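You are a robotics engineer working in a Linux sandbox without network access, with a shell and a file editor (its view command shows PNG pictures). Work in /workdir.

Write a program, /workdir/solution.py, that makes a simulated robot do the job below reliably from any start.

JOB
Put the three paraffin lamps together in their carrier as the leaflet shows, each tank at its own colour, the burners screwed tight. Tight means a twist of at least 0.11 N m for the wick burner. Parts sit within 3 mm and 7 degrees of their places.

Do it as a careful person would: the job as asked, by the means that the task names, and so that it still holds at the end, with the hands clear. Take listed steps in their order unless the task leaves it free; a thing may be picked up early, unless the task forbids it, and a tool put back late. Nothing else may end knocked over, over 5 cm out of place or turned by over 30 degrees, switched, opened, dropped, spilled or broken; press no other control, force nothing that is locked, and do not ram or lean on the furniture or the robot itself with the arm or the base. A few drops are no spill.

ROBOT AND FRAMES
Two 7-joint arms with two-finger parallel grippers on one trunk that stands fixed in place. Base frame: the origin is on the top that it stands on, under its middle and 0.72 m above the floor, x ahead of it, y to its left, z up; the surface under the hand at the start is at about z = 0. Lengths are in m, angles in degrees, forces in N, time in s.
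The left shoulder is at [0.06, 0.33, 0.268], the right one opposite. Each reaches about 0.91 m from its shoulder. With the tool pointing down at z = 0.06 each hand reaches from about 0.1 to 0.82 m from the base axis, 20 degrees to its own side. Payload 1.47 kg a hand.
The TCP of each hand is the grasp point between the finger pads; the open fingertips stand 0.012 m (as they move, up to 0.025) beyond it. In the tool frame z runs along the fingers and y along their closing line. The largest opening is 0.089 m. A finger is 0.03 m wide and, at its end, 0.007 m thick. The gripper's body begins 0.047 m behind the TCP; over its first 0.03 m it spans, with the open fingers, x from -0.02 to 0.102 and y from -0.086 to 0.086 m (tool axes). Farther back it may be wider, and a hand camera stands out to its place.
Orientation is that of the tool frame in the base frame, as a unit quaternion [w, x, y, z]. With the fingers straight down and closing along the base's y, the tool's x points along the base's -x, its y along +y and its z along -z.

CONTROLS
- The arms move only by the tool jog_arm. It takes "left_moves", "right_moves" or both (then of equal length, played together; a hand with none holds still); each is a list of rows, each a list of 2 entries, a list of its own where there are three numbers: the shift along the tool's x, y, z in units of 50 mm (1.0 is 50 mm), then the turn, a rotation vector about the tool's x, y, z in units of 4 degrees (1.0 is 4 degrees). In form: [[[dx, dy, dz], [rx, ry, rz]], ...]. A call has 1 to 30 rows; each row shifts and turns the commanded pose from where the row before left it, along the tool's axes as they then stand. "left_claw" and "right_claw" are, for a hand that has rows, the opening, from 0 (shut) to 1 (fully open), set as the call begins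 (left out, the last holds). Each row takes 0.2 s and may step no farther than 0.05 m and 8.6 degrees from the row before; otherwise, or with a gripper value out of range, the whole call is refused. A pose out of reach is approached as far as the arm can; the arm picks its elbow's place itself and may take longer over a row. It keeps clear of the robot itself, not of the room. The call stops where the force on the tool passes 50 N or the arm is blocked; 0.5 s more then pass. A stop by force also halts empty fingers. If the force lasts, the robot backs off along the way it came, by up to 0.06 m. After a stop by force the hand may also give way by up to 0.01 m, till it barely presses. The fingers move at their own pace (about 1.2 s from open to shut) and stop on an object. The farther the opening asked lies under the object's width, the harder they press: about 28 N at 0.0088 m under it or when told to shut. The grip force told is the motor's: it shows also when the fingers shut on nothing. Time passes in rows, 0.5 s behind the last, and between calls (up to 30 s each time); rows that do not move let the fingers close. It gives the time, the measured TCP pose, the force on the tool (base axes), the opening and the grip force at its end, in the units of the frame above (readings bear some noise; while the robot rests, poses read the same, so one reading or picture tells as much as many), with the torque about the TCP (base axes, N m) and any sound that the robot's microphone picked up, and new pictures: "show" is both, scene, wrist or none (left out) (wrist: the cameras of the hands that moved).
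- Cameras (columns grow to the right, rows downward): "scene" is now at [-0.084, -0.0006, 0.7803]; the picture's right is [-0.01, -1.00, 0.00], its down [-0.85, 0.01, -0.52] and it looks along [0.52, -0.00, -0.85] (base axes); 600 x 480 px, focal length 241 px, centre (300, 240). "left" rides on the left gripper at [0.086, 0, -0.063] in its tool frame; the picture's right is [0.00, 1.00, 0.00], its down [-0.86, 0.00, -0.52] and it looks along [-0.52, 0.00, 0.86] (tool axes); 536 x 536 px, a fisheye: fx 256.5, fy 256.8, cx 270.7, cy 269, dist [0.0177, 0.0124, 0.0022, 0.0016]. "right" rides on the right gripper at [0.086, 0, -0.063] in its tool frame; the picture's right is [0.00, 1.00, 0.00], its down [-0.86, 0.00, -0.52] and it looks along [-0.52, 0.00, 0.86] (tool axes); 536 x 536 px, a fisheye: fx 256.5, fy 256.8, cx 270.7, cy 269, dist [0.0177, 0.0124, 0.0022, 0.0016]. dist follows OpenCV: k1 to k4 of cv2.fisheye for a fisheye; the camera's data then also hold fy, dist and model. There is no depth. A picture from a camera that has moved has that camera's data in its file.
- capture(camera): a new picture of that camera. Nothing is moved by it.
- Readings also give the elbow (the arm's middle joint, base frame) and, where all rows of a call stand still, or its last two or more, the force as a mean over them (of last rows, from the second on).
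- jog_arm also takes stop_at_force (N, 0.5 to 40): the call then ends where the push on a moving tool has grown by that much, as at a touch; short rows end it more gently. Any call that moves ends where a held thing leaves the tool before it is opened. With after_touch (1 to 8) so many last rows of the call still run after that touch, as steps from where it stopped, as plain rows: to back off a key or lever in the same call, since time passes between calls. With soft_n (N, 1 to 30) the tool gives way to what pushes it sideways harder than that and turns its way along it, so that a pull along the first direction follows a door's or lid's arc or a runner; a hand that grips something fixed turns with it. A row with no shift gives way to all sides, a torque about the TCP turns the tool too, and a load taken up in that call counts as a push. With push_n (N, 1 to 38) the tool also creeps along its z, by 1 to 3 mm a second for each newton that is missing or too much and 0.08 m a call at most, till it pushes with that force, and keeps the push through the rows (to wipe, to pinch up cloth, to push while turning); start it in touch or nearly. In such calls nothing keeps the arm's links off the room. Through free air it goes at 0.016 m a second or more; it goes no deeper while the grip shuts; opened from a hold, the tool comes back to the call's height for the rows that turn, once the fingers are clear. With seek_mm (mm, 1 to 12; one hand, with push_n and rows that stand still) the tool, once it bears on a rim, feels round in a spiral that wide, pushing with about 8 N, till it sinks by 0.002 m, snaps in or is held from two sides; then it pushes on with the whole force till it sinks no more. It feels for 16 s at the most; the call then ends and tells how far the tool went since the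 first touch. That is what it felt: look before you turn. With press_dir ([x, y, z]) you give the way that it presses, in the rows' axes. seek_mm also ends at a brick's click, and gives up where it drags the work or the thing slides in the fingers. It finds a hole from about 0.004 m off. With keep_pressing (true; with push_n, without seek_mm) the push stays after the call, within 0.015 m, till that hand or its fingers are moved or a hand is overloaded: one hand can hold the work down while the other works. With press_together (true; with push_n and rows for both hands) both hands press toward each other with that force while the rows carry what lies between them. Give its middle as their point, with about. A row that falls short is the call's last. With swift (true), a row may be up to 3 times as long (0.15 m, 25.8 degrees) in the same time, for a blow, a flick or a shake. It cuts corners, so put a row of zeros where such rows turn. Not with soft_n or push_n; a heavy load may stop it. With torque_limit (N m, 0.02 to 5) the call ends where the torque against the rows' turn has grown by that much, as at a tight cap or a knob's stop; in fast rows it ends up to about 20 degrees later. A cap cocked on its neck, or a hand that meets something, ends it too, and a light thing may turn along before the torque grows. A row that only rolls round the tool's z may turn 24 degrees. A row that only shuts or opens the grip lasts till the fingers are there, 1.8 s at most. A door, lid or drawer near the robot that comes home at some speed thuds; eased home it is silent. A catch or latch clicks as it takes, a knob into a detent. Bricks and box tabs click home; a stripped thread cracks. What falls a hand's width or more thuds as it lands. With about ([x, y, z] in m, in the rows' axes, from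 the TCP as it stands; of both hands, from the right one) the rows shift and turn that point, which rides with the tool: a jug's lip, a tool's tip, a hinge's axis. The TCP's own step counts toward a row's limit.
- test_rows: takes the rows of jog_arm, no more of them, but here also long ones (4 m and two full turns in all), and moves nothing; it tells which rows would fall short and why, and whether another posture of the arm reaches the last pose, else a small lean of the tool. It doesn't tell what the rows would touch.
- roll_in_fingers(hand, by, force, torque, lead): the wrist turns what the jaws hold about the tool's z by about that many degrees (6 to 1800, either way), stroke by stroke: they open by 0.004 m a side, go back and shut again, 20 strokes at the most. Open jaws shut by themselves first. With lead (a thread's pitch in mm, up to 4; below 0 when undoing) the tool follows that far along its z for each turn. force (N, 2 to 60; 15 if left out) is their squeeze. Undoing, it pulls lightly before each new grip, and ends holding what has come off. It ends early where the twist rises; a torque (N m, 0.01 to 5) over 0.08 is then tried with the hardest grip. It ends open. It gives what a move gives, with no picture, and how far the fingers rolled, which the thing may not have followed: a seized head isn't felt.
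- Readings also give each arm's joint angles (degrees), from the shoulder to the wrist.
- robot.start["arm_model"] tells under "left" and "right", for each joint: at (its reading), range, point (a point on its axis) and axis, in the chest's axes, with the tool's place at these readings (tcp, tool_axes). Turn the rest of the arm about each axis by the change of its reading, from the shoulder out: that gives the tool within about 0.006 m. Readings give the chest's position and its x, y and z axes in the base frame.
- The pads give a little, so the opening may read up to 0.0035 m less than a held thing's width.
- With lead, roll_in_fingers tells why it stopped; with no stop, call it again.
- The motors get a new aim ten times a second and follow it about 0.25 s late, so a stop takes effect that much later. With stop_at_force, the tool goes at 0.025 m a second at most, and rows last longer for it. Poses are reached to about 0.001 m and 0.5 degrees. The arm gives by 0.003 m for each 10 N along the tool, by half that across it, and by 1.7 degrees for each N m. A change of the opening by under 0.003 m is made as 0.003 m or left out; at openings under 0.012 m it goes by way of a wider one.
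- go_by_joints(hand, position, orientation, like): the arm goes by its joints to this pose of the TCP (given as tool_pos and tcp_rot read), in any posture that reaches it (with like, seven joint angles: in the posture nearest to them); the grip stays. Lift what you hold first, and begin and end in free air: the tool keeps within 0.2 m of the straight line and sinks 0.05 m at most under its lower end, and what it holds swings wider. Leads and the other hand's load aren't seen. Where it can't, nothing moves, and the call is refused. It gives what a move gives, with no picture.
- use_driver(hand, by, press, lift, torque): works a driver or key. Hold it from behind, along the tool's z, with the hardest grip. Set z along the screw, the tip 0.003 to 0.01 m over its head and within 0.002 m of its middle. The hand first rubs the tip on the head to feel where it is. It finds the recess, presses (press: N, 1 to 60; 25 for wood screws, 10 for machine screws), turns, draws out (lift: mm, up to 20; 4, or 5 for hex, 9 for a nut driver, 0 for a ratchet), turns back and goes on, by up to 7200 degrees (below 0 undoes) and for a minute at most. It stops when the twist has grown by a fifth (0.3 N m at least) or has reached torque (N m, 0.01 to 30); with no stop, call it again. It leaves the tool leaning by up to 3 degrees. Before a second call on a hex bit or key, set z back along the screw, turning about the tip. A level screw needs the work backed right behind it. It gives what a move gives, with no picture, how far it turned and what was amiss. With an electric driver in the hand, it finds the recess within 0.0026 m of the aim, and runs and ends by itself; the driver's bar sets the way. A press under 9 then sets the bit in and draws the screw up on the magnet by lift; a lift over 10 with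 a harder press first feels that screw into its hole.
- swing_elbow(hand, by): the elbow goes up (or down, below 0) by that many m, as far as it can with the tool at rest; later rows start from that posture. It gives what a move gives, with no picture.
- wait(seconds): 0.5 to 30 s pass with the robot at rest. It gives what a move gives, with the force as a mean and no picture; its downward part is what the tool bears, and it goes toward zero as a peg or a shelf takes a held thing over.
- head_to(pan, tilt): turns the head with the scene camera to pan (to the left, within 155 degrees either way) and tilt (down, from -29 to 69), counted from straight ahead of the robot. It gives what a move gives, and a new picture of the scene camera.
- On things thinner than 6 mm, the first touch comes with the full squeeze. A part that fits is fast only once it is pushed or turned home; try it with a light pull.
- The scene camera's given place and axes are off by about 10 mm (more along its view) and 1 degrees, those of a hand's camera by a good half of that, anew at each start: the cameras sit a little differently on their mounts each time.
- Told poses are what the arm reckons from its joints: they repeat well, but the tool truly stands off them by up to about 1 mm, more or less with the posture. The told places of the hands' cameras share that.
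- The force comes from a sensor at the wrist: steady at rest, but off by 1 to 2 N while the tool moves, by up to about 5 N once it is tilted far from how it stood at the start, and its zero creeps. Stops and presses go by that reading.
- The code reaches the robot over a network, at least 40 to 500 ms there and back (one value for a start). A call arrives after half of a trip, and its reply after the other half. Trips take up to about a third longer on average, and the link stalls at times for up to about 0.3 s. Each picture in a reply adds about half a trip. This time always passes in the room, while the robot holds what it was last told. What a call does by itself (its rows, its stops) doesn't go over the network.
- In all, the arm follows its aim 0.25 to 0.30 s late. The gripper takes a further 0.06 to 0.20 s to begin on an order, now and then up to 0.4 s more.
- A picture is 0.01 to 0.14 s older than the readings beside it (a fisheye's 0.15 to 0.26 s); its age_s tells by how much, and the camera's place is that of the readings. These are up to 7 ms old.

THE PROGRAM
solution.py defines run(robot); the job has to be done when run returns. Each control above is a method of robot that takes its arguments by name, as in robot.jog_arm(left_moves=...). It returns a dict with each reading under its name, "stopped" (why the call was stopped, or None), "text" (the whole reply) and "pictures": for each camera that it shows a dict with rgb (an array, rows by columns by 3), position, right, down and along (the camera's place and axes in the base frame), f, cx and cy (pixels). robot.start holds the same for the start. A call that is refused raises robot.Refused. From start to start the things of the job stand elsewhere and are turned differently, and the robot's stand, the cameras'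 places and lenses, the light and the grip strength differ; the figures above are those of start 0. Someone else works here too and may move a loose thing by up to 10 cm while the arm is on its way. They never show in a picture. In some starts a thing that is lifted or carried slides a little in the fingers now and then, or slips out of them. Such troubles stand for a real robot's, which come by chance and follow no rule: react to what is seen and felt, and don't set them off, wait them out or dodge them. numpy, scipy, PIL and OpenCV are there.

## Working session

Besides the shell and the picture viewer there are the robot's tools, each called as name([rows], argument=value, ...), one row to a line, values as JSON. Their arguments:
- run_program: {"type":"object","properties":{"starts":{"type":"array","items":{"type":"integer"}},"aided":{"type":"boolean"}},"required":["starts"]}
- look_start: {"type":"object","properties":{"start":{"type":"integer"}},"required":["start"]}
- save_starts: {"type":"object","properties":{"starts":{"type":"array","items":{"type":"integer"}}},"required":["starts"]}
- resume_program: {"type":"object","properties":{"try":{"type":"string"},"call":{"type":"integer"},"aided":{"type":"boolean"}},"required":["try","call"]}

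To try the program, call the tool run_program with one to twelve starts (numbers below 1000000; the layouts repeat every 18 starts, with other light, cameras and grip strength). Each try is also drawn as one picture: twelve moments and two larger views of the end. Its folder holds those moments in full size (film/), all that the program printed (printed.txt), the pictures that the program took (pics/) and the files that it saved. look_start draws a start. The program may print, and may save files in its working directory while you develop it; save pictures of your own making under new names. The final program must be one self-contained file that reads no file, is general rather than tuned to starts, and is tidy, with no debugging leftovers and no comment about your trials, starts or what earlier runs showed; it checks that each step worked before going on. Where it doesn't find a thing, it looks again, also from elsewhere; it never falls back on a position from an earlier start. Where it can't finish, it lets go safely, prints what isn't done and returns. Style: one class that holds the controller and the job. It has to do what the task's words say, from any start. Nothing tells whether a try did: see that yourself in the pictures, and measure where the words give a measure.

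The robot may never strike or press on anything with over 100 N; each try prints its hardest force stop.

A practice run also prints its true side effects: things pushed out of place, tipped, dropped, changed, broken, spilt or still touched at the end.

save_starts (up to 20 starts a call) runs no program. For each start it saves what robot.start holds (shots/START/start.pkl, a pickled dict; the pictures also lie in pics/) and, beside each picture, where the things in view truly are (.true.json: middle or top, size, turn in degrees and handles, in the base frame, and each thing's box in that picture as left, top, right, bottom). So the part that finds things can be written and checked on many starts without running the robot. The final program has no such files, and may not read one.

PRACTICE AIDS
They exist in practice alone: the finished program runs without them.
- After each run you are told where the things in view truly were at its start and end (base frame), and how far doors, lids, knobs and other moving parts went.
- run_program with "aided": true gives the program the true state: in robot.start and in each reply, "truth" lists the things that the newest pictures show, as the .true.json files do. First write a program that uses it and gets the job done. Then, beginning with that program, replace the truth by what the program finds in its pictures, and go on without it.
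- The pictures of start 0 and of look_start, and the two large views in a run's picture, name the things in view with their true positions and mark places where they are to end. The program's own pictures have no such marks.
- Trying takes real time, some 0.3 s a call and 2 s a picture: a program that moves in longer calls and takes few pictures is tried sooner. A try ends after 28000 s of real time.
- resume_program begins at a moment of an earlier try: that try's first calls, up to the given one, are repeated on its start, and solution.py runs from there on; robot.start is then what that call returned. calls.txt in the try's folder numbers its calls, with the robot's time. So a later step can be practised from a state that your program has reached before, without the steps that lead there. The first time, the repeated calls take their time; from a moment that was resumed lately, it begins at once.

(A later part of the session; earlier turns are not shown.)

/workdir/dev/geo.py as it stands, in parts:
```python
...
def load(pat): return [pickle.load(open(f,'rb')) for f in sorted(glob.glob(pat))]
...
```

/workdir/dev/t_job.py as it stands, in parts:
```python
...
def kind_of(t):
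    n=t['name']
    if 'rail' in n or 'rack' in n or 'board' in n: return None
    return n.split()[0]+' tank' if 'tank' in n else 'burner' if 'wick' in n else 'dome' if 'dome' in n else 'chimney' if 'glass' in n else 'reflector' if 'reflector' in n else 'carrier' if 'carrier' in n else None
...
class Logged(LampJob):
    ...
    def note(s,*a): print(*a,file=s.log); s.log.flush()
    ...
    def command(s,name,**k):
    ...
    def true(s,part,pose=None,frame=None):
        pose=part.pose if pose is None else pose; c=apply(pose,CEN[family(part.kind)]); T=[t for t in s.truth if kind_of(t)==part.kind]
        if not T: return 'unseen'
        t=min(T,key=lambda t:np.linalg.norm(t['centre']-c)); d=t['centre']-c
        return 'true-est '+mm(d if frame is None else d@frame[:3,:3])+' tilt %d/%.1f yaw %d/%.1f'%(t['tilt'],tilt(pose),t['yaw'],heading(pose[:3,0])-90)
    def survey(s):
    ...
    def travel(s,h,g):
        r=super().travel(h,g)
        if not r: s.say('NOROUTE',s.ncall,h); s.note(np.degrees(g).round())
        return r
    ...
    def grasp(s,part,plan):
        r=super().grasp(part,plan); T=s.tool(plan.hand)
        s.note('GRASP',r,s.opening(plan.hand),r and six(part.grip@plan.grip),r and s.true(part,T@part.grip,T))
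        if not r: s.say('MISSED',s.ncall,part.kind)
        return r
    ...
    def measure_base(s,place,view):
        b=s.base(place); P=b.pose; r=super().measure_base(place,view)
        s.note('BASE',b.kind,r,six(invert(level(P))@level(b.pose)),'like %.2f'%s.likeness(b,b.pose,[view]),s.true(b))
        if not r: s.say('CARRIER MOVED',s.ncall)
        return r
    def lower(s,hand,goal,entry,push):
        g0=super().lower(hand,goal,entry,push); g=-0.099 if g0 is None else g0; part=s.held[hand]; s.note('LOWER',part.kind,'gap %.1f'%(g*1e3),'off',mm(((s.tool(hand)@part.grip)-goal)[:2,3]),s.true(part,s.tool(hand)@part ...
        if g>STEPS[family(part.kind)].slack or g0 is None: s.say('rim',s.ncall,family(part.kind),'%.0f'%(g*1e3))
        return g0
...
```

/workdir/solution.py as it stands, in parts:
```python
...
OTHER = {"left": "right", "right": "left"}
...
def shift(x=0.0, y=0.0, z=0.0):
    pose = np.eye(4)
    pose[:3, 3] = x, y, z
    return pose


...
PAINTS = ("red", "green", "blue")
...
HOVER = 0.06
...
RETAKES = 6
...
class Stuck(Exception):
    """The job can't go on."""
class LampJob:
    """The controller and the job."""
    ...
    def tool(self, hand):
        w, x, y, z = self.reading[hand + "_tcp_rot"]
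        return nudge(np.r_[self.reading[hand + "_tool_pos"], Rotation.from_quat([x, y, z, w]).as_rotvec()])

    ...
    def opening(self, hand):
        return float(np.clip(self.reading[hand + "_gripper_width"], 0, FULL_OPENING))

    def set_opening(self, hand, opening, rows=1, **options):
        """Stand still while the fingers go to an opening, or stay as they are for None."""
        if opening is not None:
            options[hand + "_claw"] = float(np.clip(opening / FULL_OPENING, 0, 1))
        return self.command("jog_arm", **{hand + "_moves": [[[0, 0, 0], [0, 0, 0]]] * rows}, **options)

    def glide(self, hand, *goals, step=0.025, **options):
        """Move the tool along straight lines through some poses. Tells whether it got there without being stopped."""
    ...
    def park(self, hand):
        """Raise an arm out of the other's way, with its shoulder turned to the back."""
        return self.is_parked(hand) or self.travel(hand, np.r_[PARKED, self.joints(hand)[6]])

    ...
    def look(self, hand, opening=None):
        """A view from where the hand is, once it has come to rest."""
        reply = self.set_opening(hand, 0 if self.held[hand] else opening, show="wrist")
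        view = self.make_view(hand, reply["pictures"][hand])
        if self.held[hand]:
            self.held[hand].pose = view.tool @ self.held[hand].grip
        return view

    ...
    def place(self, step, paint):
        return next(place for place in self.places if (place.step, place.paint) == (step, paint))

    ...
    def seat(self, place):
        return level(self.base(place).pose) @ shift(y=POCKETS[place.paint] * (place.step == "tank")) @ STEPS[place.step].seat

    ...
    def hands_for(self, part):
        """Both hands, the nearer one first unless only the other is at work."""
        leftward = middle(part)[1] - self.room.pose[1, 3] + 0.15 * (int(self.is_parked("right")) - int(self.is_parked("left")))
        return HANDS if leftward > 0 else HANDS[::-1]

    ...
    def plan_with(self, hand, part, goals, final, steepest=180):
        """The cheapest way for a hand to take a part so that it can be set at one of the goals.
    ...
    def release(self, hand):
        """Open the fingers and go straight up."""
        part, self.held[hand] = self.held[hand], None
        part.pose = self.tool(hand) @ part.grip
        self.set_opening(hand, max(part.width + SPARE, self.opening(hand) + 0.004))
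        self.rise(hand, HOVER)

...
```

```bash
cd /workdir; cat dev/t_tip.py; cat dev/t_seek.py; ls runs | sed 's/_start.*//' | uniq -c | tr '\n' ' '; cat dev/refl3.py | head -50
```

```text
class Tip(Logged):
    limit=9000
    def lower(s,hand,goal,entry,push):
        S=s.seat(s.cur); x,y,lean,roll=s.bias
        r=super().lower(hand,S@shift(x*1e-3,y*1e-3)@turn('y',lean)@turn('x',roll)@invert(S)@goal,entry,push)
        T=invert(S)@s.tool(hand); s.at='tool x %.1f y %.1f lean %.2f roll %.2f F %s M %s'%(T[0,3]*1e3,T[1,3]*1e3,-np.degrees(T[0,2]),np.degrees(T[1,2]),s.reading[hand+'_contact_force'],s.reading[hand+'_ft_torque']); return r
    def run(s):
        out=open('tip.txt','w')
        for paint in PAINTS:
            s.cur=p=s.place('reflector',paint)
            for rep in range(2):
                for bias in [(0,0,0,0),(-1,0,0,0),(1,0,0,0),(0,0,-1,0),(0,0,1,0),(0,0,-.5,0),(0,0,.5,0),(0,1,0,0),(0,-1,0,0),(0,0,0,2),(0,0,0,-2)]:
                    s.bias=bias; p.retakes=0; s.at=''; s.retake(p); s.command('wait',seconds=15); s.look('right')
                    print(paint,bias,s.at,'=>',s.true(Record(kind='reflector',pose=s.seat(p))),file=out); out.flush()
def run(robot):
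    resumed(Tip,robot,'018_start87',300).run()
class Exp(Logged):
    def state(s,hand,place):
        out={}
        for k in('chimney','dome','reflector',place.paint+' tank','carrier'):
            T=[t for t in s.truth if kind_of(t)==k]
            if T:
                t=min(T,key=lambda t:np.linalg.norm(t['centre'][:2]-s.seat(place)[:2,3])); out[k.split()[-1]]=(t['centre'],t['tilt'],t['yaw'])
        return out
    def insert(s,hand,place,spin):
        if place.step!='chimney': return super().insert(hand,place,spin)
        step,part=STEPS[place.step],s.held[hand]; rng=np.random.default_rng(int(s.reading['clock']*10)); L=[]
        for n in range(12):
            view=s.look(hand)
            if not (s.is_holding(hand) and s.measure_base(place,view)): break
            s.measure_held(view,n>0); place.bumps=1
            if tilt(part.pose)>8: break
            o=dict(n=n,before=s.state(hand,place),t0=s.tool(hand)); a=rng.uniform(0,6.28); o['aside']=0.0022*np.array([np.cos(a),np.sin(a)])
            goal=shift(*o['aside'])@s.seat(place)@spin; gap=LampJob.lower(s,hand,goal,step.entry,step.push); o['gaps']=[gap]; o['tools']=[s.tool(hand)]; o['goal']=goal@invert(part.grip); o['texts']=[]; o['F']=[]
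            o['variant']=v='ABAD'[(n+int(s.t0))%4] if n<8 else 'ABCD'[n%4]; c0=s.reading['clock']
            for _ in range(2):
                if gap is None or gap<step.slack: break
                down=(-UP@s.tool(hand)[:3,:3]).tolist(); still=[[0,0,0],[0,0,0]]
                if v=='A': r=s.set_opening(hand,None,push_n=4,seek_mm=3,press_dir=down)
                elif v=='B': r=s.set_opening(hand,None,push_n=8,seek_mm=5,press_dir=down)
                elif v=='C': s.glide(hand,shift(z=-gap-0.008)@s.tool(hand),step=0.0013,stop_at_force=10); r=s.reading
                else: r=s.command('jog_arm',**{hand+'_moves':[still]*20},push_n=6,soft_n=2)
                gap=(s.tool(hand)@part.grip)[2,3]-goal[2,3]; o['gaps'].append(gap); o['tools'].append(s.tool(hand)); o['texts'].append((r['stopped'],r['text'][:600])); o['F'].append(r[hand+'_contact_force'])
            o['took']=s.reading['clock']-c0
            s.look(hand); o['after']=s.state(hand,place); o['t1']=s.tool(hand)
            s.note('TRIAL',n,v,o['gaps'],o['took']); L.append(o); pickle.dump(L,open('trials.pkl','wb'))
            s.rise(hand,s.seat(place)[2,3]+step.entry+0.015-(s.tool(hand)@part.grip)[2,3])
        raise Stuck('experiment over')
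    def survey(s):
        super().survey(); paint=PAINTS[int(s.robot.start['left_tool_pos'][0]*1e4)%3]
        for p in s.places:
            if p.paint!=paint: p.done=True; p.retakes=RETAKES
def run(robot):
    j=Exp(robot)
    try: j.run()
    finally: print('real',round(time.time()-j.t0),'sim',j.reading['clock'],'calls',j.ncall,'; '.join(x for x in j.story if not x.startswith('STOPPED'))[:300])
      1 002       1 003       1 004       1 005       1 006       1 007       1 008       2 009       1 010      12 011       1 012      12 013       1 014       1 015      12 016      12 017      12 018       1 019      12 020      12 021       3 025      12 026      12 027 exec(open('/workdir/dev/replay.py').read())
def shine(rgb):
    soft=cv2.GaussianBlur(rgb.astype(np.float32),(0,0),0.7); lo=soft.min(2)
    return (255*cv2.GaussianBlur(ramp(ridges(lo,13),25,120),(0,0),1.3)).astype(np.uint8)
a=np.radians(np.arange(-60,61,4)); ARC=np.c_[0*a,.0261*np.sin(a),.0665+.0261*np.cos(a)]
for name in ('37','47','49','50','51','39'):
    R=Run('013_start'+name); out=[]
    for s in R.snaps:
        n=s['call']
        if n<230 or s['held']['right'] or s['held']['left']: continue
        j=None
        for t in s['truth']:
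            c=np.array(t['centre'])
            if kind_of(t)!='reflector' or not .081<c[2]<.0845: continue
            eye=np.array(s['pic']['position'])
            if np.linalg.norm(eye-c)>.25 or angle(c-eye,np.array(s['pic']['along']))>50: continue
            if j is None: j=R.job(n); v=R.view(n); M=shine(v.rgb)
            tank=min([u for u in j.things if 'tank' in u.kind],key=lambda u:np.linalg.norm(u.pose[:3,3]-c)); seat=level(j.fit(tank,tank.pose,[v],[2,2,.05,.01,.01,1],(5,3,2,1.5,1,1)))@shift(.032,0,.022)
            refl=[u for u in j.things if u.kind=='reflector']; L=np.arange(-7,8); S=[]
            vis=j.is_visible(v,apply(seat,ARC),refl)
            if vis.sum()<8: continue
            for l in L: S.append(sample(M,project(v,apply(seat@turn('y',l),ARC[vis]))[None]).mean())
            S=np.array(S); e=apply(invert(seat),eye)
            print(name,n,'true',t['tilt'],'est',L[S.argmax()],'up %.2f back %.2f fwd %.2f'%(S[5:10].max(),S[10:].max(),S[:5].max()),'vis',vis.sum(),'eye',(e*1e3).round().astype(int),'' if (abs(L[S.argmax()])>2)==(t['tilt']>2) else '<<<<')
```

```bash
cd /workdir; ls runs/019*/; cat runs/019*/tip.txt | sed 's/true-est/te/; s/yaw.*//' | cut -c1-170
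```

```text
calls.txt
film
film.png
log.txt
p0302.png
p0310.png
p0312.png
p0320.png
p0322.png
p0330.png
p0332.png
p0340.png
p0342.png
p0350.png
p0352.png
p0360.png
p0362.png
p0370.png
p0372.png
p0380.png
p0382.png
p0390.png
p0392.png
p0400.png
p0402.png
p0410.png
p0412.png
p0420.png
p0422.png
p0430.png
p0432.png
p0440.png
p0442.png
p0450.png
p0452.png
p0460.png
p0462.png
p0470.png
p0472.png
p0480.png
p0482.png
p0490.png
p0492.png
p0500.png
p0502.png
p0510.png
p0512.png
p0520.png
p0522.png
p0530.png
p0532.png
p0540.png
p0542.png
p0550.png
p0552.png
p0560.png
p0562.png
p0570.png
p0572.png
p0580.png
p0582.png
p0590.png
p0592.png
p0600.png
p0602.png
p0610.png
p0612.png
p0620.png
p0622.png
p0630.png
p0632.png
p0640.png
p0642.png
p0650.png
p0652.png
p0660.png
p0662.png
p0670.png
p0672.png
p0680.png
p0682.png
p0690.png
p0692.png
p0700.png
p0702.png
p0710.png
p0712.png
p0720.png
p0722.png
p0730.png
p0732.png
p0740.png
p0742.png
p0750.png
p0752.png
p0760.png
p0762.png
p0770.png
p0772.png
p0780.png
p0782.png
p0790.png
p0792.png
p0800.png
p0802.png
p0810.png
p0812.png
p0820.png
p0822.png
p0830.png
p0832.png
p0840.png
p0842.png
p0850.png
p0852.png
p0860.png
p0862.png
p0870.png
p0872.png
p0880.png
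p0882.png
p0890.png
p0892.png
p0900.png
p0902.png
p0910.png
p0912.png
p0920.png
p0922.png
p0930.png
p0932.png
p0940.png
p0942.png
p0950.png
p0952.png
p0960.png
pics
printed.txt
snaps.pkl
solution.py
tip.txt
red (0, 0, 0, 0) tool x 0.1 y 0.3 lean -0.40 roll -0.24 F [0.3, 0.4, 0.0] M [-0.06, 0.08, 0.0] => te [1.1 0.3 0.5] tilt 1/0.0 
red (-1, 0, 0, 0) tool x -0.5 y 0.3 lean 0.16 roll -0.16 F [0.3, 0.4, -0.1] M [-0.06, 0.07, 0.0] => te [0.0 0.1 0.5] tilt 0/0.0 
red (1, 0, 0, 0) tool x 0.8 y -0.4 lean -0.24 roll -0.08 F [-0.3, 0.0, -0.1] M [-0.04, 0.03, 0.01] => te [1.9 0.1 0.5] tilt 1/0.0 
red (0, 0, -1, 0) tool x -1.4 y -0.8 lean -1.29 roll 0.33 F [-0.1, 0.2, -0.1] M [-0.05, 0.08, 0.0] => te [-2.8 0.1 -0.5] tilt 5/0.0 
red (0, 0, 1, 0) tool x 2.3 y -0.5 lean 0.73 roll -0.08 F [0.1, 0.0, -0.1] M [-0.04, 0.06, 0.01] => te [1.2 0.3 0.5] tilt 1/0.0 
red (0, 0, -0.5, 0) tool x -0.4 y -0.5 lean -0.57 roll -0.08 F [-0.2, 0.0, -0.4] M [-0.07, 0.07, 0.01] => te [0.8 0.1 0.5] tilt 1/0.0 
red (0, 0, 0.5, 0) tool x 1.2 y 0.0 lean 0.49 roll -0.00 F [0.1, 0.3, -0.3] M [-0.06, 0.07, 0.0] => te [0.9 -0.1 0.5] tilt 1/0.0 
red (0, 1, 0, 0) tool x 0.4 y 0.7 lean 0.00 roll -0.00 F [0.0, -1.6, -0.2] M [-0.15, 0.06, 0.01] => te [0.2 -0.2 0.5] tilt 0/0.0 
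red (0, -1, 0, 0) tool x -0.3 y -1.2 lean 0.08 roll -0.08 F [0.1, 0.2, -0.2] M [-0.05, 0.06, 0.01] => te [-0.8 -1.2 0.5] tilt 0/0.0 
red (0, 0, 0, 2) tool x 0.2 y -2.9 lean 0.00 roll 2.11 F [0.0, 0.1, -0.2] M [-0.03, 0.06, 0.02] => te [-0.3 -1.0 0.5] tilt 0/0.0 
red (0, 0, 0, -2) tool x 1.0 y 3.9 lean 0.24 roll -2.03 F [0.2, 0.0, -0.5] M [-0.06, 0.08, 0.02] => te [2.3 0.2 -0.5] tilt 5/0.0 
red (0, 0, 0, 0) tool x 0.1 y -0.1 lean -0.24 roll -0.24 F [-0.2, -0.2, 0.0] M [0.0, 0.09, 0.02] => te [-3.7 -1.0 -0.5] tilt 5/0.0 
red (-1, 0, 0, 0) tool x -0.5 y 0.6 lean 0.24 roll 0.40 F [0.3, 0.2, -0.4] M [-0.03, 0.01, 0.02] => te [2.3 -0.9 -0.5] tilt 5/0.0 
red (1, 0, 0, 0) tool x 1.7 y -0.3 lean 0.16 roll 0.32 F [0.2, 0.1, -0.1] M [-0.03, 0.05, 0.02] => te [0.7 -0.9 0.5] tilt 0/0.0 
red (0, 0, -1, 0) tool x -1.6 y 0.5 lean -0.89 roll -0.24 F [0.3, 0.1, -0.4] M [-0.01, 0.08, 0.02] => te [-3.8 0.1 -0.5] tilt 5/0.0 
red (0, 0, 1, 0) tool x 2.6 y -0.0 lean 0.97 roll -0.33 F [-0.1, 0.2, -0.3] M [-0.06, 0.1, 0.02] => te [1.2 0.5 0.5] tilt 2/0.0 
red (0, 0, -0.5, 0) tool x -0.4 y -0.2 lean -0.49 roll -0.16 F [0.2, -0.1, -0.2] M [-0.01, 0.08, 0.01] => te [0.1 0.2 0.5] tilt 0/0.0 
red (0, 0, 0.5, 0) tool x 1.4 y 0.1 lean 0.57 roll 0.08 F [0.0, 0.1, -0.3] M [-0.02, 0.11, 0.02] => te [0.9 0.2 0.5] tilt 1/0.0 
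red (0, 1, 0, 0) tool x -0.0 y 1.0 lean 0.32 roll -0.16 F [0.2, -0.2, -0.2] M [-0.03, 0.1, 0.02] => te [0.1 0.0 0.5] tilt 0/0.0 
red (0, -1, 0, 0) tool x 0.6 y -1.3 lean 0.00 roll 0.32 F [-0.1, 0.1, -0.3] M [0.0, 0.12, 0.02] => te [-2.7 -1.0 -0.5] tilt 5/0.0 
red (0, 0, 0, 2) tool x 0.5 y -3.6 lean -0.07 roll 2.03 F [0.4, 0.0, -0.5] M [0.0, 0.09, 0.02] => te [0.9 -1.0 0.5] tilt 2/0.0 
red (0, 0, 0, -2) tool x 0.2 y 4.0 lean -0.03 roll -2.43 F [0.6, 0.0, -0.5] M [-0.03, 0.1, 0.02] => te [3.2 -0.5 -0.5] tilt 5/0.0 
green (0, 0, 0, 0) tool x 0.5 y 0.0 lean -0.24 roll -0.40 F [0.4, -0.4, 0.5] M [-0.02, 0.08, 0.03] => te [0.8 0.7 0.5] tilt 1/0.0 
green (-1, 0, 0, 0) tool x -0.8 y 0.4 lean 0.24 roll 0.08 F [0.7, 0.0, -0.4] M [-0.02, 0.12, 0.03] => te [-2.1 0.6 0.5] tilt 1/0.0 
green (1, 0, 0, 0) tool x 0.5 y -0.3 lean 0.08 roll -0.24 F [0.3, -0.2, -0.2] M [-0.02, 0.09, 0.03] => te [3.6 1.5 -0.5] tilt 5/0.0 
green (0, 0, -1, 0) tool x -0.6 y 0.1 lean -0.73 roll 0.24 F [0.3, 0.0, -0.4] M [-0.04, 0.09, 0.02] => te [-1.1 0.3 0.5] tilt 1/0.0 
green (0, 0, 1, 0) tool x 1.7 y -0.2 lean 1.05 roll 0.08 F [0.3, -0.4, -0.4] M [-0.04, 0.1, 0.03] => te [2.9 0.3 -0.5] tilt 4/0.0 
green (0, 0, -0.5, 0) tool x -0.5 y -0.2 lean -0.73 roll -0.08 F [0.4, -0.2, -0.3] M [-0.06, 0.11, 0.04] => te [1.0 0.2 0.5] tilt 0/0.0 
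green (0, 0, 0.5, 0) tool x 1.5 y 0.1 lean 0.32 roll -0.16 F [0.4, -0.2, -0.3] M [-0.06, 0.11, 0.03] => te [1.1 0.1 0.5] tilt 0/0.0 
green (0, 1, 0, 0) tool x -0.2 y 0.6 lean -0.00 roll -0.16 F [0.9, -1.9, -0.1] M [-0.23, 0.11, 0.04] => te [-0.2 0.4 0.5] tilt 0/0.0 
green (0, -1, 0, 0) tool x 1.0 y -0.7 lean 0.08 roll 0.08 F [0.5, 0.0, -0.1] M [-0.04, 0.07, 0.04] => te [-2.2 -0.6 -0.5] tilt 3/0.0 
green (0, 0, 0, 2) tool x 0.9 y -3.8 lean -0.23 roll 2.03 F [0.5, 0.1, -0.5] M [-0.04, 0.07, 0.04] => te [-0.1 -0.4 0.5] tilt 0/0.0 
green (0, 0, 0, -2) tool x 0.8 y 3.1 lean -0.09 roll -1.86 F [0.6, -0.1, -0.2] M [-0.03, 0.14, 0.04] => te [0.6 1.3 0.5] tilt 0/0.0 
green (0, 0, 0, 0) tool x 1.1 y -0.3 lean 0.16 roll -0.00 F [0.3, 0.2, -0.4] M [-0.06, 0.1, 0.04] => te [-2.3 0.8 -0.5] tilt 3/0.0 
green (-1, 0, 0, 0) tool x -0.5 y 0.2 lean 0.00 roll -0.00 F [0.7, 0.2, -0.7] M [-0.06, 0.08, 0.03] => te [-0.5 0.9 0.5] tilt 0/0.0 
green (1, 0, 0, 0) tool x 1.1 y 0.7 lean 0.08 roll -0.08 F [0.1, 0.2, -0.2] M [-0.05, 0.11, 0.04] => te [1.5 0.7 0.5] tilt 1/0.0 
green (0, 0, -1, 0) tool x -1.4 y 0.7 lean -1.05 roll -0.24 F [0.7, 0.1, -0.5] M [-0.03, 0.11, 0.03] => te [-2.6 0.7 -0.5] tilt 4/0.0 
green (0, 0, 1, 0) tool x 1.8 y 0.1 lean 1.22 roll 0.07 F [0.5, 0.1, -0.5] M [-0.05, 0.06, 0.03] => te [2.3 0.5 -0.5] tilt 3/0.0 
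green (0, 0, -0.5, 0) tool x -0.8 y 0.5 lean -0.49 roll -0.16 F [0.3, -0.1, -0.1] M [-0.04, 0.09, 0.03] => te [0.4 0.5 0.5] tilt 0/0.0 
green (0, 0, 0.5, 0) tool x 1.7 y 0.3 lean 0.48 roll -0.17 F [0.1, 0.0, 0.1] M [-0.03, 0.08, 0.04] => te [-2.4 0.6 -0.5] tilt 5/0.0 
green (0, 1, 0, 0) tool x 0.7 y 1.1 lean -0.08 roll -0.08 F [0.3, -1.6, -0.6] M [-0.18, 0.07, 0.03] => te [0.5 0.5 0.5] tilt 0/0.0 
green (0, -1, 0, 0) tool x 0.5 y -0.2 lean -0.00 roll -0.16 F [0.3, 0.3, -0.4] M [-0.07, 0.03, 0.03] => te [-2.6 0.4 -0.5] tilt 5/0.0 
green (0, 0, 0, 2) tool x 0.4 y -3.2 lean 0.02 roll 2.27 F [0.2, 0.1, -0.3] M [-0.03, 0.07, 0.04] => te [0.1 0.7 0.5] tilt 0/0.0 
green (0, 0, 0, -2) tool x 0.4 y 3.5 lean -0.10 roll -1.86 F [0.2, -0.1, -0.3] M [-0.08, 0.08, 0.04] => te [0.4 0.6 0.5] tilt 0/0.0 
blue (0, 0, 0, 0) tool x -0.4 y 0.8 lean -0.08 roll 0.08 F [0.2, 0.3, -0.2] M [-0.05, 0.1, 0.03] => te [-0.1 1.2 0.5] tilt 0/0.0 
blue (-1, 0, 0, 0) tool x -0.6 y 0.1 lean 0.00 roll -0.00 F [-0.1, 0.1, 0.2] M [-0.03, 0.08, 0.04] => te [-1.1 1.2 0.5] tilt 1/0.0 
blue (1, 0, 0, 0) tool x 1.5 y -0.3 lean 0.08 roll 0.08 F [-0.2, 0.2, -0.1] M [-0.08, 0.09, 0.03] => te [0.3 1.2 0.5] tilt 0/0.0 
blue (0, 0, -1, 0) tool x -1.7 y -0.3 lean -0.97 roll -0.17 F [0.1, 0.3, -0.5] M [-0.03, 0.07, 0.04] => te [-3.4 2.2 -0.5] tilt 5/0.0 
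blue (0, 0, 1, 0) tool x 2.4 y 0.1 lean 0.73 roll -0.08 F [-0.4, -0.2, -0.4] M [-0.1, 0.13, 0.04] => te [0.9 1.3 0.5] tilt 1/0.0 
blue (0, 0, -0.5, 0) tool x -0.5 y 0.5 lean -0.73 roll 0.24 F [0.3, 0.3, -0.7] M [-0.09, 0.09, 0.03] => te [-0.3 1.4 0.5] tilt 0/0.0 
blue (0, 0, 0.5, 0) tool x 1.5 y -0.6 lean 0.89 roll 0.24 F [-0.1, 0.2, -0.6] M [-0.03, 0.12, 0.04] => te [0.6 2.5 0.5] tilt 1/0.0 
blue (0, 1, 0, 0) tool x -0.3 y -0.0 lean -0.24 roll -0.41 F [0.3, -1.5, -0.6] M [-0.19, 0.1, 0.03] => te [-0.4 1.7 0.5] tilt 0/0.0 
blue (0, -1, 0, 0) tool x 0.3 y -1.5 lean 0.00 roll -0.16 F [0.4, 0.3, -0.6] M [-0.04, 0.08, 0.04] => te [0.8 0.6 0.5] tilt 1/0.0 
blue (0, 0, 0, 2) tool x 0.3 y -3.6 lean 0.01 roll 2.27 F [-0.3, 0.3, -0.2] M [-0.01, 0.11, 0.03] => te [-0.4 0.5 0.5] tilt 0/0.0 
blue (0, 0, 0, -2) tool x 0.6 y 4.3 lean 0.01 roll -1.94 F [0.0, 0.1, -0.1] M [-0.03, 0.12, 0.03] => te [-0.2 1.8 0.5] tilt 0/0.0 
blue (0, 0, 0, 0) tool x 0.4 y -0.2 lean -0.16 roll -0.16 F [0.3, 0.0, 0.0] M [-0.05, 0.14, 0.03] => te [-0.3 1.9 0.5] tilt 0/0.0 
blue (-1, 0, 0, 0) tool x -0.7 y -0.5 lean 0.00 roll -0.00 F [0.3, 0.2, -0.5] M [-0.05, 0.05, 0.03] => te [3.0 1.9 -0.5] tilt 5/0.0 
blue (1, 0, 0, 0) tool x 1.4 y 0.1 lean 0.16 roll -0.00 F [-0.6, -0.1, -0.1] M [-0.01, 0.22, 0.03] => te [0.5 2.1 0.5] tilt 1/0.0 
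blue (0, 0, -1, 0) tool x -1.4 y -0.1 lean -1.05 roll -0.08 F [0.3, 0.0, -0.5] M [-0.02, 0.15, 0.03] => te [-3.5 2.0 -0.5] tilt 5/0.0 
blue (0, 0, 1, 0) tool x 2.5 y 0.6 lean 1.13 roll -0.00 F [0.0, 0.1, -0.4] M [-0.03, 0.16, 0.03] => te [0.6 2.1 0.5] tilt 2/0.0 
blue (0, 0, -0.5, 0) tool x -0.3 y -0.2 lean -0.49 roll -0.32 F [0.2, 0.1, -0.6] M [-0.04, 0.15, 0.03] => te [-0.6 1.9 0.5] tilt 0/0.0 
blue (0, 0, 0.5, 0) tool x 1.2 y 0.7 lean 0.65 roll -0.00 F [0.2, 0.2, -0.6] M [-0.07, 0.11, 0.02] => te [0.6 2.9 0.5] tilt 1/0.0 
blue (0, 1, 0, 0) tool x 0.9 y 0.8 lean -0.00 roll -0.16 F [-0.1, -0.3, -1.1] M [-0.11, 0.14, 0.02] => te [0.0 1.7 0.5] tilt 0/0.0 
blue (0, -1, 0, 0) tool x 0.4 y -1.7 lean 0.00 roll 0.32 F [-0.1, 0.5, -0.4] M [-0.06, 0.14, 0.03] => te [-0.4 0.7 0.5] tilt 0/0.0 
blue (0, 0, 0, 2) tool x 0.5 y -3.8 lean -0.32 roll 1.78 F [-0.5, 0.5, -0.4] M [-0.05, 0.14, 0.02] => te [-0.3 0.6 0.5] tilt 0/0.0 
blue (0, 0, 0, -2) tool x 0.8 y 2.4 lean -0.18 roll -2.11 F [0.0, 0.6, -0.4] M [-0.09, 0.16, 0.0] => te [-0.2 -0.5 0.5] tilt 0/0.0 
```

```bash
cd /workdir; cat > dev/tips.py <<'E'
import pickle,re,glob,sys,numpy as np
from scipy.spatial.transform import Rotation
rows=[]
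for d in sorted(glob.glob('runs/0*')):
    if not any(d.startswith('runs/'+b) for b in sys.argv[1].split(',')): continue
    try: L=open(d+'/log.txt').read().split('\n')
    except FileNotFoundError: continue
    f=open(d+'/snaps.pkl','rb'); pickle.load(f); S=[]
    while True:
        try: s=pickle.load(f); S.append((s['call'],s['truth']))
        except EOFError: break
    calls=[]
    for i,l in enumerate(L):
        m=re.match(r'  (\d+) ([\d.]+) (\w+) (\w) \[(.*?)\] \[(.*?)\] w ([\d.-]+) F \[(.*?)\](.*)',l)
        if m: calls.append((i,int(m[1]),m[3],np.array(eval(m[5])),float(m[7]),np.array(eval(m[8])),m[9],m[4]))
    for i,l in enumerate(L):
        m=re.match(r'LOWER reflector gap ([\d.-]+) off \[(.*?)\] (.*)',l)
        if not m or not -3<float(m[1])<5: continue
        before=[c for c in calls if c[0]<i]; after=[c for c in calls if c[0]>i]
        op=[c for c in after[:3] if c[4]>0.008]
        if not op: continue
        c=before[-1]; p=c[3]
        if p[2]<0.11 or p[2]>0.145: continue
        last=[x for x in before+after if x[0]<op[0][0]][-1]
        res=None
        for n,T in S:
            if n>op[0][1] and T:
                R=[t for t in T if 'reflector' in t['name'] and 'rail' not in t['name'] and np.linalg.norm(np.array(t['centre'][:2])-p[:2])<0.015]
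                K=[t for t in T if 'tank' in t['name'] and np.linalg.norm(np.array(t['centre'][:2])-p[:2])<0.04]
                if R and K: res=R[0],K[0]; break
        if not res: continue
        r,k=res; a=np.radians(k['yaw']+90); u=np.array([np.cos(a),np.sin(a)]); w=np.array([-u[1],u[0]])
        slot=np.array(k['centre'][:2])+0.0267*u
        F=last[5]-op[0][5]
        rows.append(dict(run=d[5:],call=c[1],retake=p[2]>0.13,gap=float(m[1]),dx=(last[3][:2]-slot)@u*1e3,dy=(last[3][:2]-slot)@w*1e3,Fx=F[:2]@u,Fy=F[:2]@w,Fz=F[2],mv=(op[0][3]-last[3])*1e3,tilt=r['tilt'],rx=(np.array(r['centre'][:2])-slot)@u*1e3,paint=k['name'][:3],w=last[4]))
pickle.dump(rows,open('/tmp/tips.pkl','wb'))
print(len(rows))
E
python3 dev/tips.py 013,016,017,018,019,020,021,025,026,027
python3 - <<'E'
import pickle,numpy as np
R=pickle.load(open('/tmp/tips.pkl','rb'))
def rate(name,f,bins):
    for re in (False,True):
        out=[]
        for a,b in zip(bins,bins[1:]):
            X=[r for r in R if r['retake']==re and a<=f(r)<b]
            out.append('%s..%s: %d/%d (+%d)'%(a,b,sum(r['tilt']>2 for r in X),len(X),sum(r['tilt']>2 and r['rx']>0 for r in X)))
        print(name,'retake' if re else 'first ',' | '.join(out))
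rate('batch',lambda r:int(r['run'][:3]),[13,16,17,18,19,20,21,25,27,28])
rate('Fz',lambda r:r['Fz'],[-9,-.3,0,.3,.6,1,2,9])
rate('Fx',lambda r:r['Fx'],[-9,-.6,-.25,0,.25,.6,9])
rate('Fy',lambda r:r['Fy'],[-9,-1,-.4,0,.4,1,9])
rate('dx',lambda r:r['dx'],[-9,-1.5,-.8,-.3,.3,.8,1.5,9])
rate('dy',lambda r:r['dy'],[-9,-1.5,-.8,-.3,.3,.8,1.5,9])
rate('gap',lambda r:r['gap'],[-3,-.5,0,.3,.6,1,5])
rate('w',lambda r:r['w']*1e3,[0,2.5,2.8,3,3.2,3.5,9])
rate('mvx',lambda r:r['mv'][0],[-9,-.15,-.05,.05,.15,9])
rate('mvz',lambda r:r['mv'][2],[-9,-.15,-.05,.05,.15,9])
E
```

```text
284
batch first  13..16: 1/14 (+1) | 16..17: 3/10 (+1) | 17..18: 0/0 (+0) | 18..19: 4/31 (+3) | 19..20: 0/0 (+0) | 20..21: 4/29 (+1) | 21..25: 10/30 (+6) | 25..27: 1/11 (+0) | 27..28: 9/33 (+3)
batch retake 13..16: 0/0 (+0) | 16..17: 0/0 (+0) | 17..18: 0/0 (+0) | 18..19: 4/8 (+4) | 19..20: 18/66 (+7) | 20..21: 2/6 (+1) | 21..25: 11/24 (+6) | 25..27: 0/1 (+0) | 27..28: 11/21 (+8)
Fz first  -9..-0.3: 0/0 (+0) | -0.3..0: 4/9 (+1) | 0..0.3: 5/41 (+2) | 0.3..0.6: 16/73 (+8) | 0.6..1: 5/24 (+4) | 1..2: 1/10 (+0) | 2..9: 1/1 (+0)
Fz retake -9..-0.3: 0/0 (+0) | -0.3..0: 0/1 (+0) | 0..0.3: 3/5 (+2) | 0.3..0.6: 25/63 (+12) | 0.6..1: 16/52 (+10) | 1..2: 2/5 (+2) | 2..9: 0/0 (+0)
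Fx first  -9..-0.6: 2/4 (+1) | -0.6..-0.25: 8/38 (+4) | -0.25..0: 13/63 (+7) | 0..0.25: 6/38 (+2) | 0.25..0.6: 3/10 (+1) | 0.6..9: 0/5 (+0)
Fx retake -9..-0.6: 0/7 (+0) | -0.6..-0.25: 13/42 (+4) | -0.25..0: 22/52 (+15) | 0..0.25: 9/22 (+5) | 0.25..0.6: 2/3 (+2) | 0.6..9: 0/0 (+0)
Fy first  -9..-1: 0/5 (+0) | -1..-0.4: 1/6 (+1) | -0.4..0: 11/75 (+4) | 0..0.4: 18/67 (+8) | 0.4..1: 1/2 (+1) | 1..9: 1/3 (+1)
Fy retake -9..-1: 0/4 (+0) | -1..-0.4: 3/16 (+2) | -0.4..0: 37/90 (+22) | 0..0.4: 6/16 (+2) | 0.4..1: 0/0 (+0) | 1..9: 0/0 (+0)
dx first  -9..-1.5: 0/2 (+0) | -1.5..-0.8: 2/17 (+2) | -0.8..-0.3: 7/38 (+3) | -0.3..0.3: 10/42 (+4) | 0.3..0.8: 8/33 (+3) | 0.8..1.5: 5/26 (+3) | 1.5..9: 0/0 (+0)
dx retake -9..-1.5: 1/1 (+0) | -1.5..-0.8: 4/6 (+1) | -0.8..-0.3: 5/11 (+3) | -0.3..0.3: 12/33 (+9) | 0.3..0.8: 13/38 (+5) | 0.8..1.5: 8/22 (+6) | 1.5..9: 3/15 (+2)
dy first  -9..-1.5: 3/19 (+1) | -1.5..-0.8: 0/15 (+0) | -0.8..-0.3: 4/17 (+2) | -0.3..0.3: 12/34 (+6) | 0.3..0.8: 3/24 (+1) | 0.8..1.5: 4/22 (+2) | 1.5..9: 5/18 (+2)
dy retake -9..-1.5: 2/15 (+1) | -1.5..-0.8: 3/16 (+0) | -0.8..-0.3: 4/20 (+3) | -0.3..0.3: 17/40 (+8) | 0.3..0.8: 11/14 (+6) | 0.8..1.5: 2/7 (+1) | 1.5..9: 7/14 (+7)
gap first  -3..-0.5: 0/7 (+0) | -0.5..0: 14/79 (+8) | 0..0.3: 14/51 (+6) | 0.3..0.6: 2/10 (+0) | 0.6..1: 0/2 (+0) | 1..5: 2/9 (+1)
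gap retake -3..-0.5: 0/0 (+0) | -0.5..0: 16/43 (+6) | 0..0.3: 27/74 (+18) | 0.3..0.6: 3/9 (+2) | 0.6..1: 0/0 (+0) | 1..5: 0/0 (+0)
w first  0..2.5: 0/0 (+0) | 2.5..2.8: 0/2 (+0) | 2.8..3: 1/4 (+1) | 3..3.2: 10/26 (+2) | 3.2..3.5: 21/126 (+12) | 3.5..9: 0/0 (+0)
w retake 0..2.5: 0/0 (+0) | 2.5..2.8: 8/15 (+6) | 2.8..3: 29/84 (+16) | 3..3.2: 0/3 (+0) | 3.2..3.5: 9/24 (+4) | 3.5..9: 0/0 (+0)
mvx first  -9..-0.15: 9/25 (+3) | -0.15..-0.05: 4/20 (+1) | -0.05..0.05: 18/100 (+10) | 0.05..0.15: 1/10 (+1) | 0.15..9: 0/3 (+0)
mvx retake -9..-0.15: 13/37 (+10) | -0.15..-0.05: 6/21 (+2) | -0.05..0.05: 23/53 (+13) | 0.05..0.15: 3/11 (+1) | 0.15..9: 1/4 (+0)
mvz first  -9..-0.15: 6/13 (+3) | -0.15..-0.05: 13/72 (+7) | -0.05..0.05: 12/65 (+5) | 0.05..0.15: 0/6 (+0) | 0.15..9: 1/2 (+0)
mvz retake -9..-0.15: 3/8 (+2) | -0.15..-0.05: 23/64 (+8) | -0.05..0.05: 16/39 (+13) | 0.05..0.15: 1/8 (+1) | 0.15..9: 3/7 (+2)
```

```bash
cd /workdir; cat > dev/t_right.py <<'E'
class Exp(Logged):
    def state(s,place):
        p=s.seat(place)[:2,3]; R=[t for t in s.truth if kind_of(t)=='reflector' and np.linalg.norm(t['centre'][:2]-p)<0.02]
        return R and (R[0]['tilt'],round(float((R[0]['centre'][:2]-p)@s.seat(place)[:2,0]*1e3),1),R[0]['yaw'])
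    def push(s,hand,place,tool,side,beyond,step):
        across=-side*(s.opening(hand)/2-0.0015+beyond)*s.seat(place)[:3,0]; got=None
        if s.glide(hand,tool@shift(z=0.01-HOVER),tool,stop_at_force=8):
            s.glide(hand,shift(*across)@tool,step=step)
            got=-side*(s.tool(hand)-tool)[:3,3]@s.seat(place)[:3,0]-s.opening(hand)/2+0.0015
        s.glide(hand,tool,tool@shift(z=-0.03)); return got
    def trials(s,place):
        rng=np.random.default_rng(int(s.reading['clock']*10)); L=[]; part=place.part
        part.pose=s.seat(place)@shift(z=0.018)
        for hand in s.hands_for(part):
            plan=s.plan_with(hand,part,[part.pose],True,20)
            if np.isfinite(plan.cost) and s.park(OTHER[hand]) and s.travel(hand,plan.posture): break
        view=s.look(hand,0.026); s.measure_base(place,view)
        while s.reading['clock']<900:
            top=lambda: s.seat(place)@shift(z=0.018)@plan.grip
            st=s.state(place)
            if not st: break
            if st[0]<4:
                s.push(hand,place,top(),rng.choice([-1,1]),0.0062,0.003); s.glide(hand,top()@shift(z=-HOVER)); view=s.look(hand,0.026); s.measure_base(place,view); st=s.state(place)
                if not st: break
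            side=np.sign(st[1]); v=rng.choice(list('PPPPPPQQBBFF')); o=dict(v=v,before=st,hand=hand,pitch=plan.pitch,side=side,paint=place.paint)
            if v in 'PQ':
                o['beyond']=rng.uniform(0,0.0035); o['got']=s.push(hand,place,top(),side,o['beyond'],0.001 if v=='P' else 0.0005)
            elif v=='F':
                o['beyond']=rng.uniform(0,0.002); s.glide(hand,top()@shift(z=0.01-HOVER),shift(*-side*o['beyond']*s.seat(place)[:3,0])@top(),stop_at_force=8)
                s.set_opening(hand,0.005); o['got']=-side*(s.tool(hand)-top())[:3,3]@s.seat(place)[:3,0]; o['w']=s.opening(hand)
                s.glide(hand,shift(z=0.02)@s.tool(hand),step=0.004)
            else:
                part.pose=s.seat(place)@shift(z=0.018)
                if s.grasp(part,plan):
                    LampJob.lower(s,hand,part.pose,-0.003,5); o['beyond']=rng.choice([-1,1])*0.002
                    s.glide(hand,shift(*o['beyond']*s.seat(place)[:3,1])@s.tool(hand)); o['F']=s.reading[hand+'_contact_force']
                    s.release(hand); o['F0']=s.reading[hand+'_contact_force']
            s.glide(hand,top()@shift(z=-HOVER)); s.command('wait',seconds=2); view=s.look(hand,0.026); o['after']=s.state(place); s.measure_base(place,view)
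            s.note('TRIAL',o); L.append(o); pickle.dump(L,open('trials.pkl','wb'))
        raise Stuck('experiment over %d'%len(L))
    def review_reflectors(s):
        s.trials(next(p for p in s.places if p.step=='reflector' and p.part))
    def survey(s):
        super().survey(); paint=PAINTS[int(s.robot.start['left_tool_pos'][0]*1e4)%3]
        for p in s.places:
            if p.paint!=paint or p.step in('burner','dome'): p.done=True; p.retakes=RETAKES
def run(robot):
    j=Exp(robot)
    try: j.run()
    finally: print('real',round(time.time()-j.t0),'sim',j.reading['clock'],'calls',j.ncall,'; '.join(x for x in j.story if not x.startswith('STOPPED'))[:200])
E
cat src/[a-z]_*.py dev/t_job.py dev/t_right.py > solution.py; python3 -m pyflakes solution.py 2>/dev/null | head; python3 -c "import ast;ast.parse(open('/workdir/solution.py').read())"; cat dev/sim.py | head -70
```

```text
import sys; sys.path.insert(0,'/workdir/dev')
from draw import *
exec(src(),globals())
from mock import Mock
import time
CAMERA_MOUNT = np.array([[0, -0.8556, -0.5176, 0.0864], [1, 0, 0, 0], [0, -0.5176, 0.8556, -0.0632], [0, 0, 0, 1]])
RGB={'red':(170,25,30),'green':(30,130,70),'blue':(50,80,170),'brass':(205,165,40),'copper':(175,80,40),'black':(15,12,10),'white':(215,215,215),'board':(165,120,95),'rim':(200,200,200),None:(120,85,65)}
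class Sim(Mock):
    def __init__(s,n,events=()):
        super().__init__(n%18); s.events=dict(events); s.rng=np.random.default_rng(n); s.hold={h:None for h in HANDS}; s.grasps=0; s.pics=0
        s.world=[Record(**d) for d in pickle.load(open(f'/workdir/dev/world{n}.pkl','rb'))]; s.car=s.world[2]
        for t in s.world:
            if t.kind in LOOKS and tilt(t.pose)<8 and 'tank' not in t.kind: t.pose=level(t.pose)
            if t.kind=='burner' and tilt(t.pose)<8: t.pose[2,3]=0.011
        s.err={h:nudge(s.rng.normal(size=6)*[.003,.003,.003,.005,.005,.005]) for h in HANDS}; s.rays={}; s.cams=s.start['pictures']
        s.job=LampJob(s); s.start=dict(s.start,pictures={h:s.picture(h) for h in HANDS})
    def pose(s,h):
        w,x,y,z=s.r[h+'_tcp_rot']; return nudge(np.r_[s.r[h+'_tool_pos'],Rotation.from_quat([x,y,z,w]).as_rotvec()])
    def picture(s,h):
        p=dict(s.cams[h]); T=s.pose(h); told=T@CAMERA_MOUNT; C=told@s.err[h]; s.pics+=1
        if h not in s.rays:
            g=np.stack(np.meshgrid(np.arange(536.),np.arange(536.)),-1).reshape(-1,2); d=(g-[p['cx'],p['cy']])/[p['f'],p['fy']]; r=np.linalg.norm(d,axis=1); a=np.linspace(0,1.7,500)
            th=np.interp(r,a*np.polyval(np.r_[p['dist'][::-1],1],a**2),a); s.rays[h]=np.c_[unit(d)*np.sin(th)[:,None],np.cos(th)].astype(np.float32)
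        R=s.rays[h]@C[:3,:3].T; eye=C[:3,3]; z=np.where(R[:,2]<0,-eye[2]/np.minimum(R[:,2],-1e-6),9); im=np.where(z[:,None]<2,[[205,170,125]],[[70,75,60]]).astype(np.float32)
        v=Record(pose=C,lens=np.r_[p['dist'][::-1],1],focal=np.array([p['f'],p['fy']]),centre=np.array([p['cx'],p['cy']]))
        for t in sorted(s.world,key=lambda t:t.kind=='chimney'):
            if t.kind in('room','stand'): continue
            c=mesh(t.kind).corners; m=apply(t.pose,(c.min(0)+c.max(0))/2)-eye; rad=np.linalg.norm(np.ptp(c,axis=0))/2
            I=np.flatnonzero((m@m-np.maximum(R@m,0)**2<rad**2))
            for i in np.array_split(I,len(I)//8000+1):
                if not len(i): continue
                D=depths(t.kind,apply(invert(t.pose),eye),R[i]@t.pose[:3,:3]); d=D.min(1); k=D.argmin(1); ok=d<z[i]
                if t.kind=='chimney': im[i[ok]]*=[0.72,0.8,0.8]; continue
                im[i[ok]]=np.array([RGB[q.colour] for q in SHAPES[t.kind]])[k[ok]]; z[i[ok]]=d[ok]
        im=im.reshape(536,536,3).astype(np.uint8); a=np.linspace(0,6.29,40)
        for t in s.world:
            if t.kind in('chimney','reflector'):
                P=np.c_[.0136*np.cos(a),.0136*np.sin(a),0*a+.096] if t.kind=='chimney' else np.c_[0*a,.0262*np.cos(a),.0665+.0262*np.sin(a)]
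                cv2.polylines(im,[(project(v,apply(t.pose,P))*16).round().astype(np.int32)],True,(235,240,240),2,cv2.LINE_AA,4)
        for b in gripper_balls(s.r[h+'_gripper_width'])[:]:
            q=apply(T,b[:3]); d=np.linalg.norm(q-eye)
            if d>1.6*b[3]: cv2.circle(im,tuple(project(v,q).round().astype(int).tolist()),int(b[3]/d*256),(20,20,22),-1)
        im=(cv2.GaussianBlur(im,(0,0),0.7)+s.rng.normal(size=im.shape)*2).clip(0,255).astype(np.uint8); s.last=im
        p.update(rgb=im,position=told[:3,3].tolist(),right=told[:3,0].tolist(),down=told[:3,1].tolist(),along=told[:3,2].tolist()); return p
    def seats(s,kind):
        st=STEPS[family(kind)]
        if 'tank' in kind: return [s.car.pose@shift(y=y)@st.seat for y in POCKETS.values()]
        return [t.pose@st.seat for t in s.world if family(t.kind)=='tank' and getattr(t,'seated',0)]
    def sync(s):
        s.r['stopped']=None; s.r['pictures']={}
        for h in HANDS:
            if s.hold[h]: s.hold[h].pose=s.pose(h)@s.hold[h].grip
    def go_by_joints(s,hand,**k):
        before=s.pose(hand); super().go_by_joints(hand,**k); s.sync(); t=s.hold[hand]; e=s.events.get(s.grasps)
        if t and e in('drop','lie','slide'):
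            s.events.pop(s.grasps); print('   EVENT',e,t.kind)
            if e=='slide': t.grip=shift(z=0.004)@t.grip; s.sync()
            else:
                s.drop(t,blend(before,s.pose(hand),0.4)[:2,3],e=='lie'); s.hold[hand]=None; s.r[hand+'_gripper_width']=0.0; s.r['stopped']='the thing left the fingers'
        if not t and e=='move':
            t=min([t for t in s.world if t.kind in LOOKS and not getattr(t,'seated',0) and t.kind!='reflector'],key=lambda t:np.linalg.norm(middle(t)-s.pose(hand)[:3,3]))
            if np.linalg.norm(middle(t)-s.pose(hand)[:3,3])<0.13: s.events.pop(s.grasps); print('   EVENT move',t.kind); s.drop(t,middle(t)[:2],False)
        if not t and e=='carrier':
            s.events.pop(s.grasps); print('   EVENT carrier'); d=shift(-0.03,0.04)@s.car.pose@turn('z',8)@invert(s.car.pose)
            for u in s.world:
                if u is s.car or getattr(u,'seated',0): u.pose=d@u.pose
        return s.r
    def drop(s,t,xy,lie):
        so=[q for u in s.world if u is not t and u.kind!='room' for q in placed(u.pose,SHAPES[u.kind])]
        for i in range(300):
```

```bash
cd /workdir; sed -i 's/0.0062,0.003/0.0048,0.003/' dev/t_right.py; cat src/[a-z]_*.py dev/t_job.py dev/t_right.py > solution.py
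```

```text
(no output)
```

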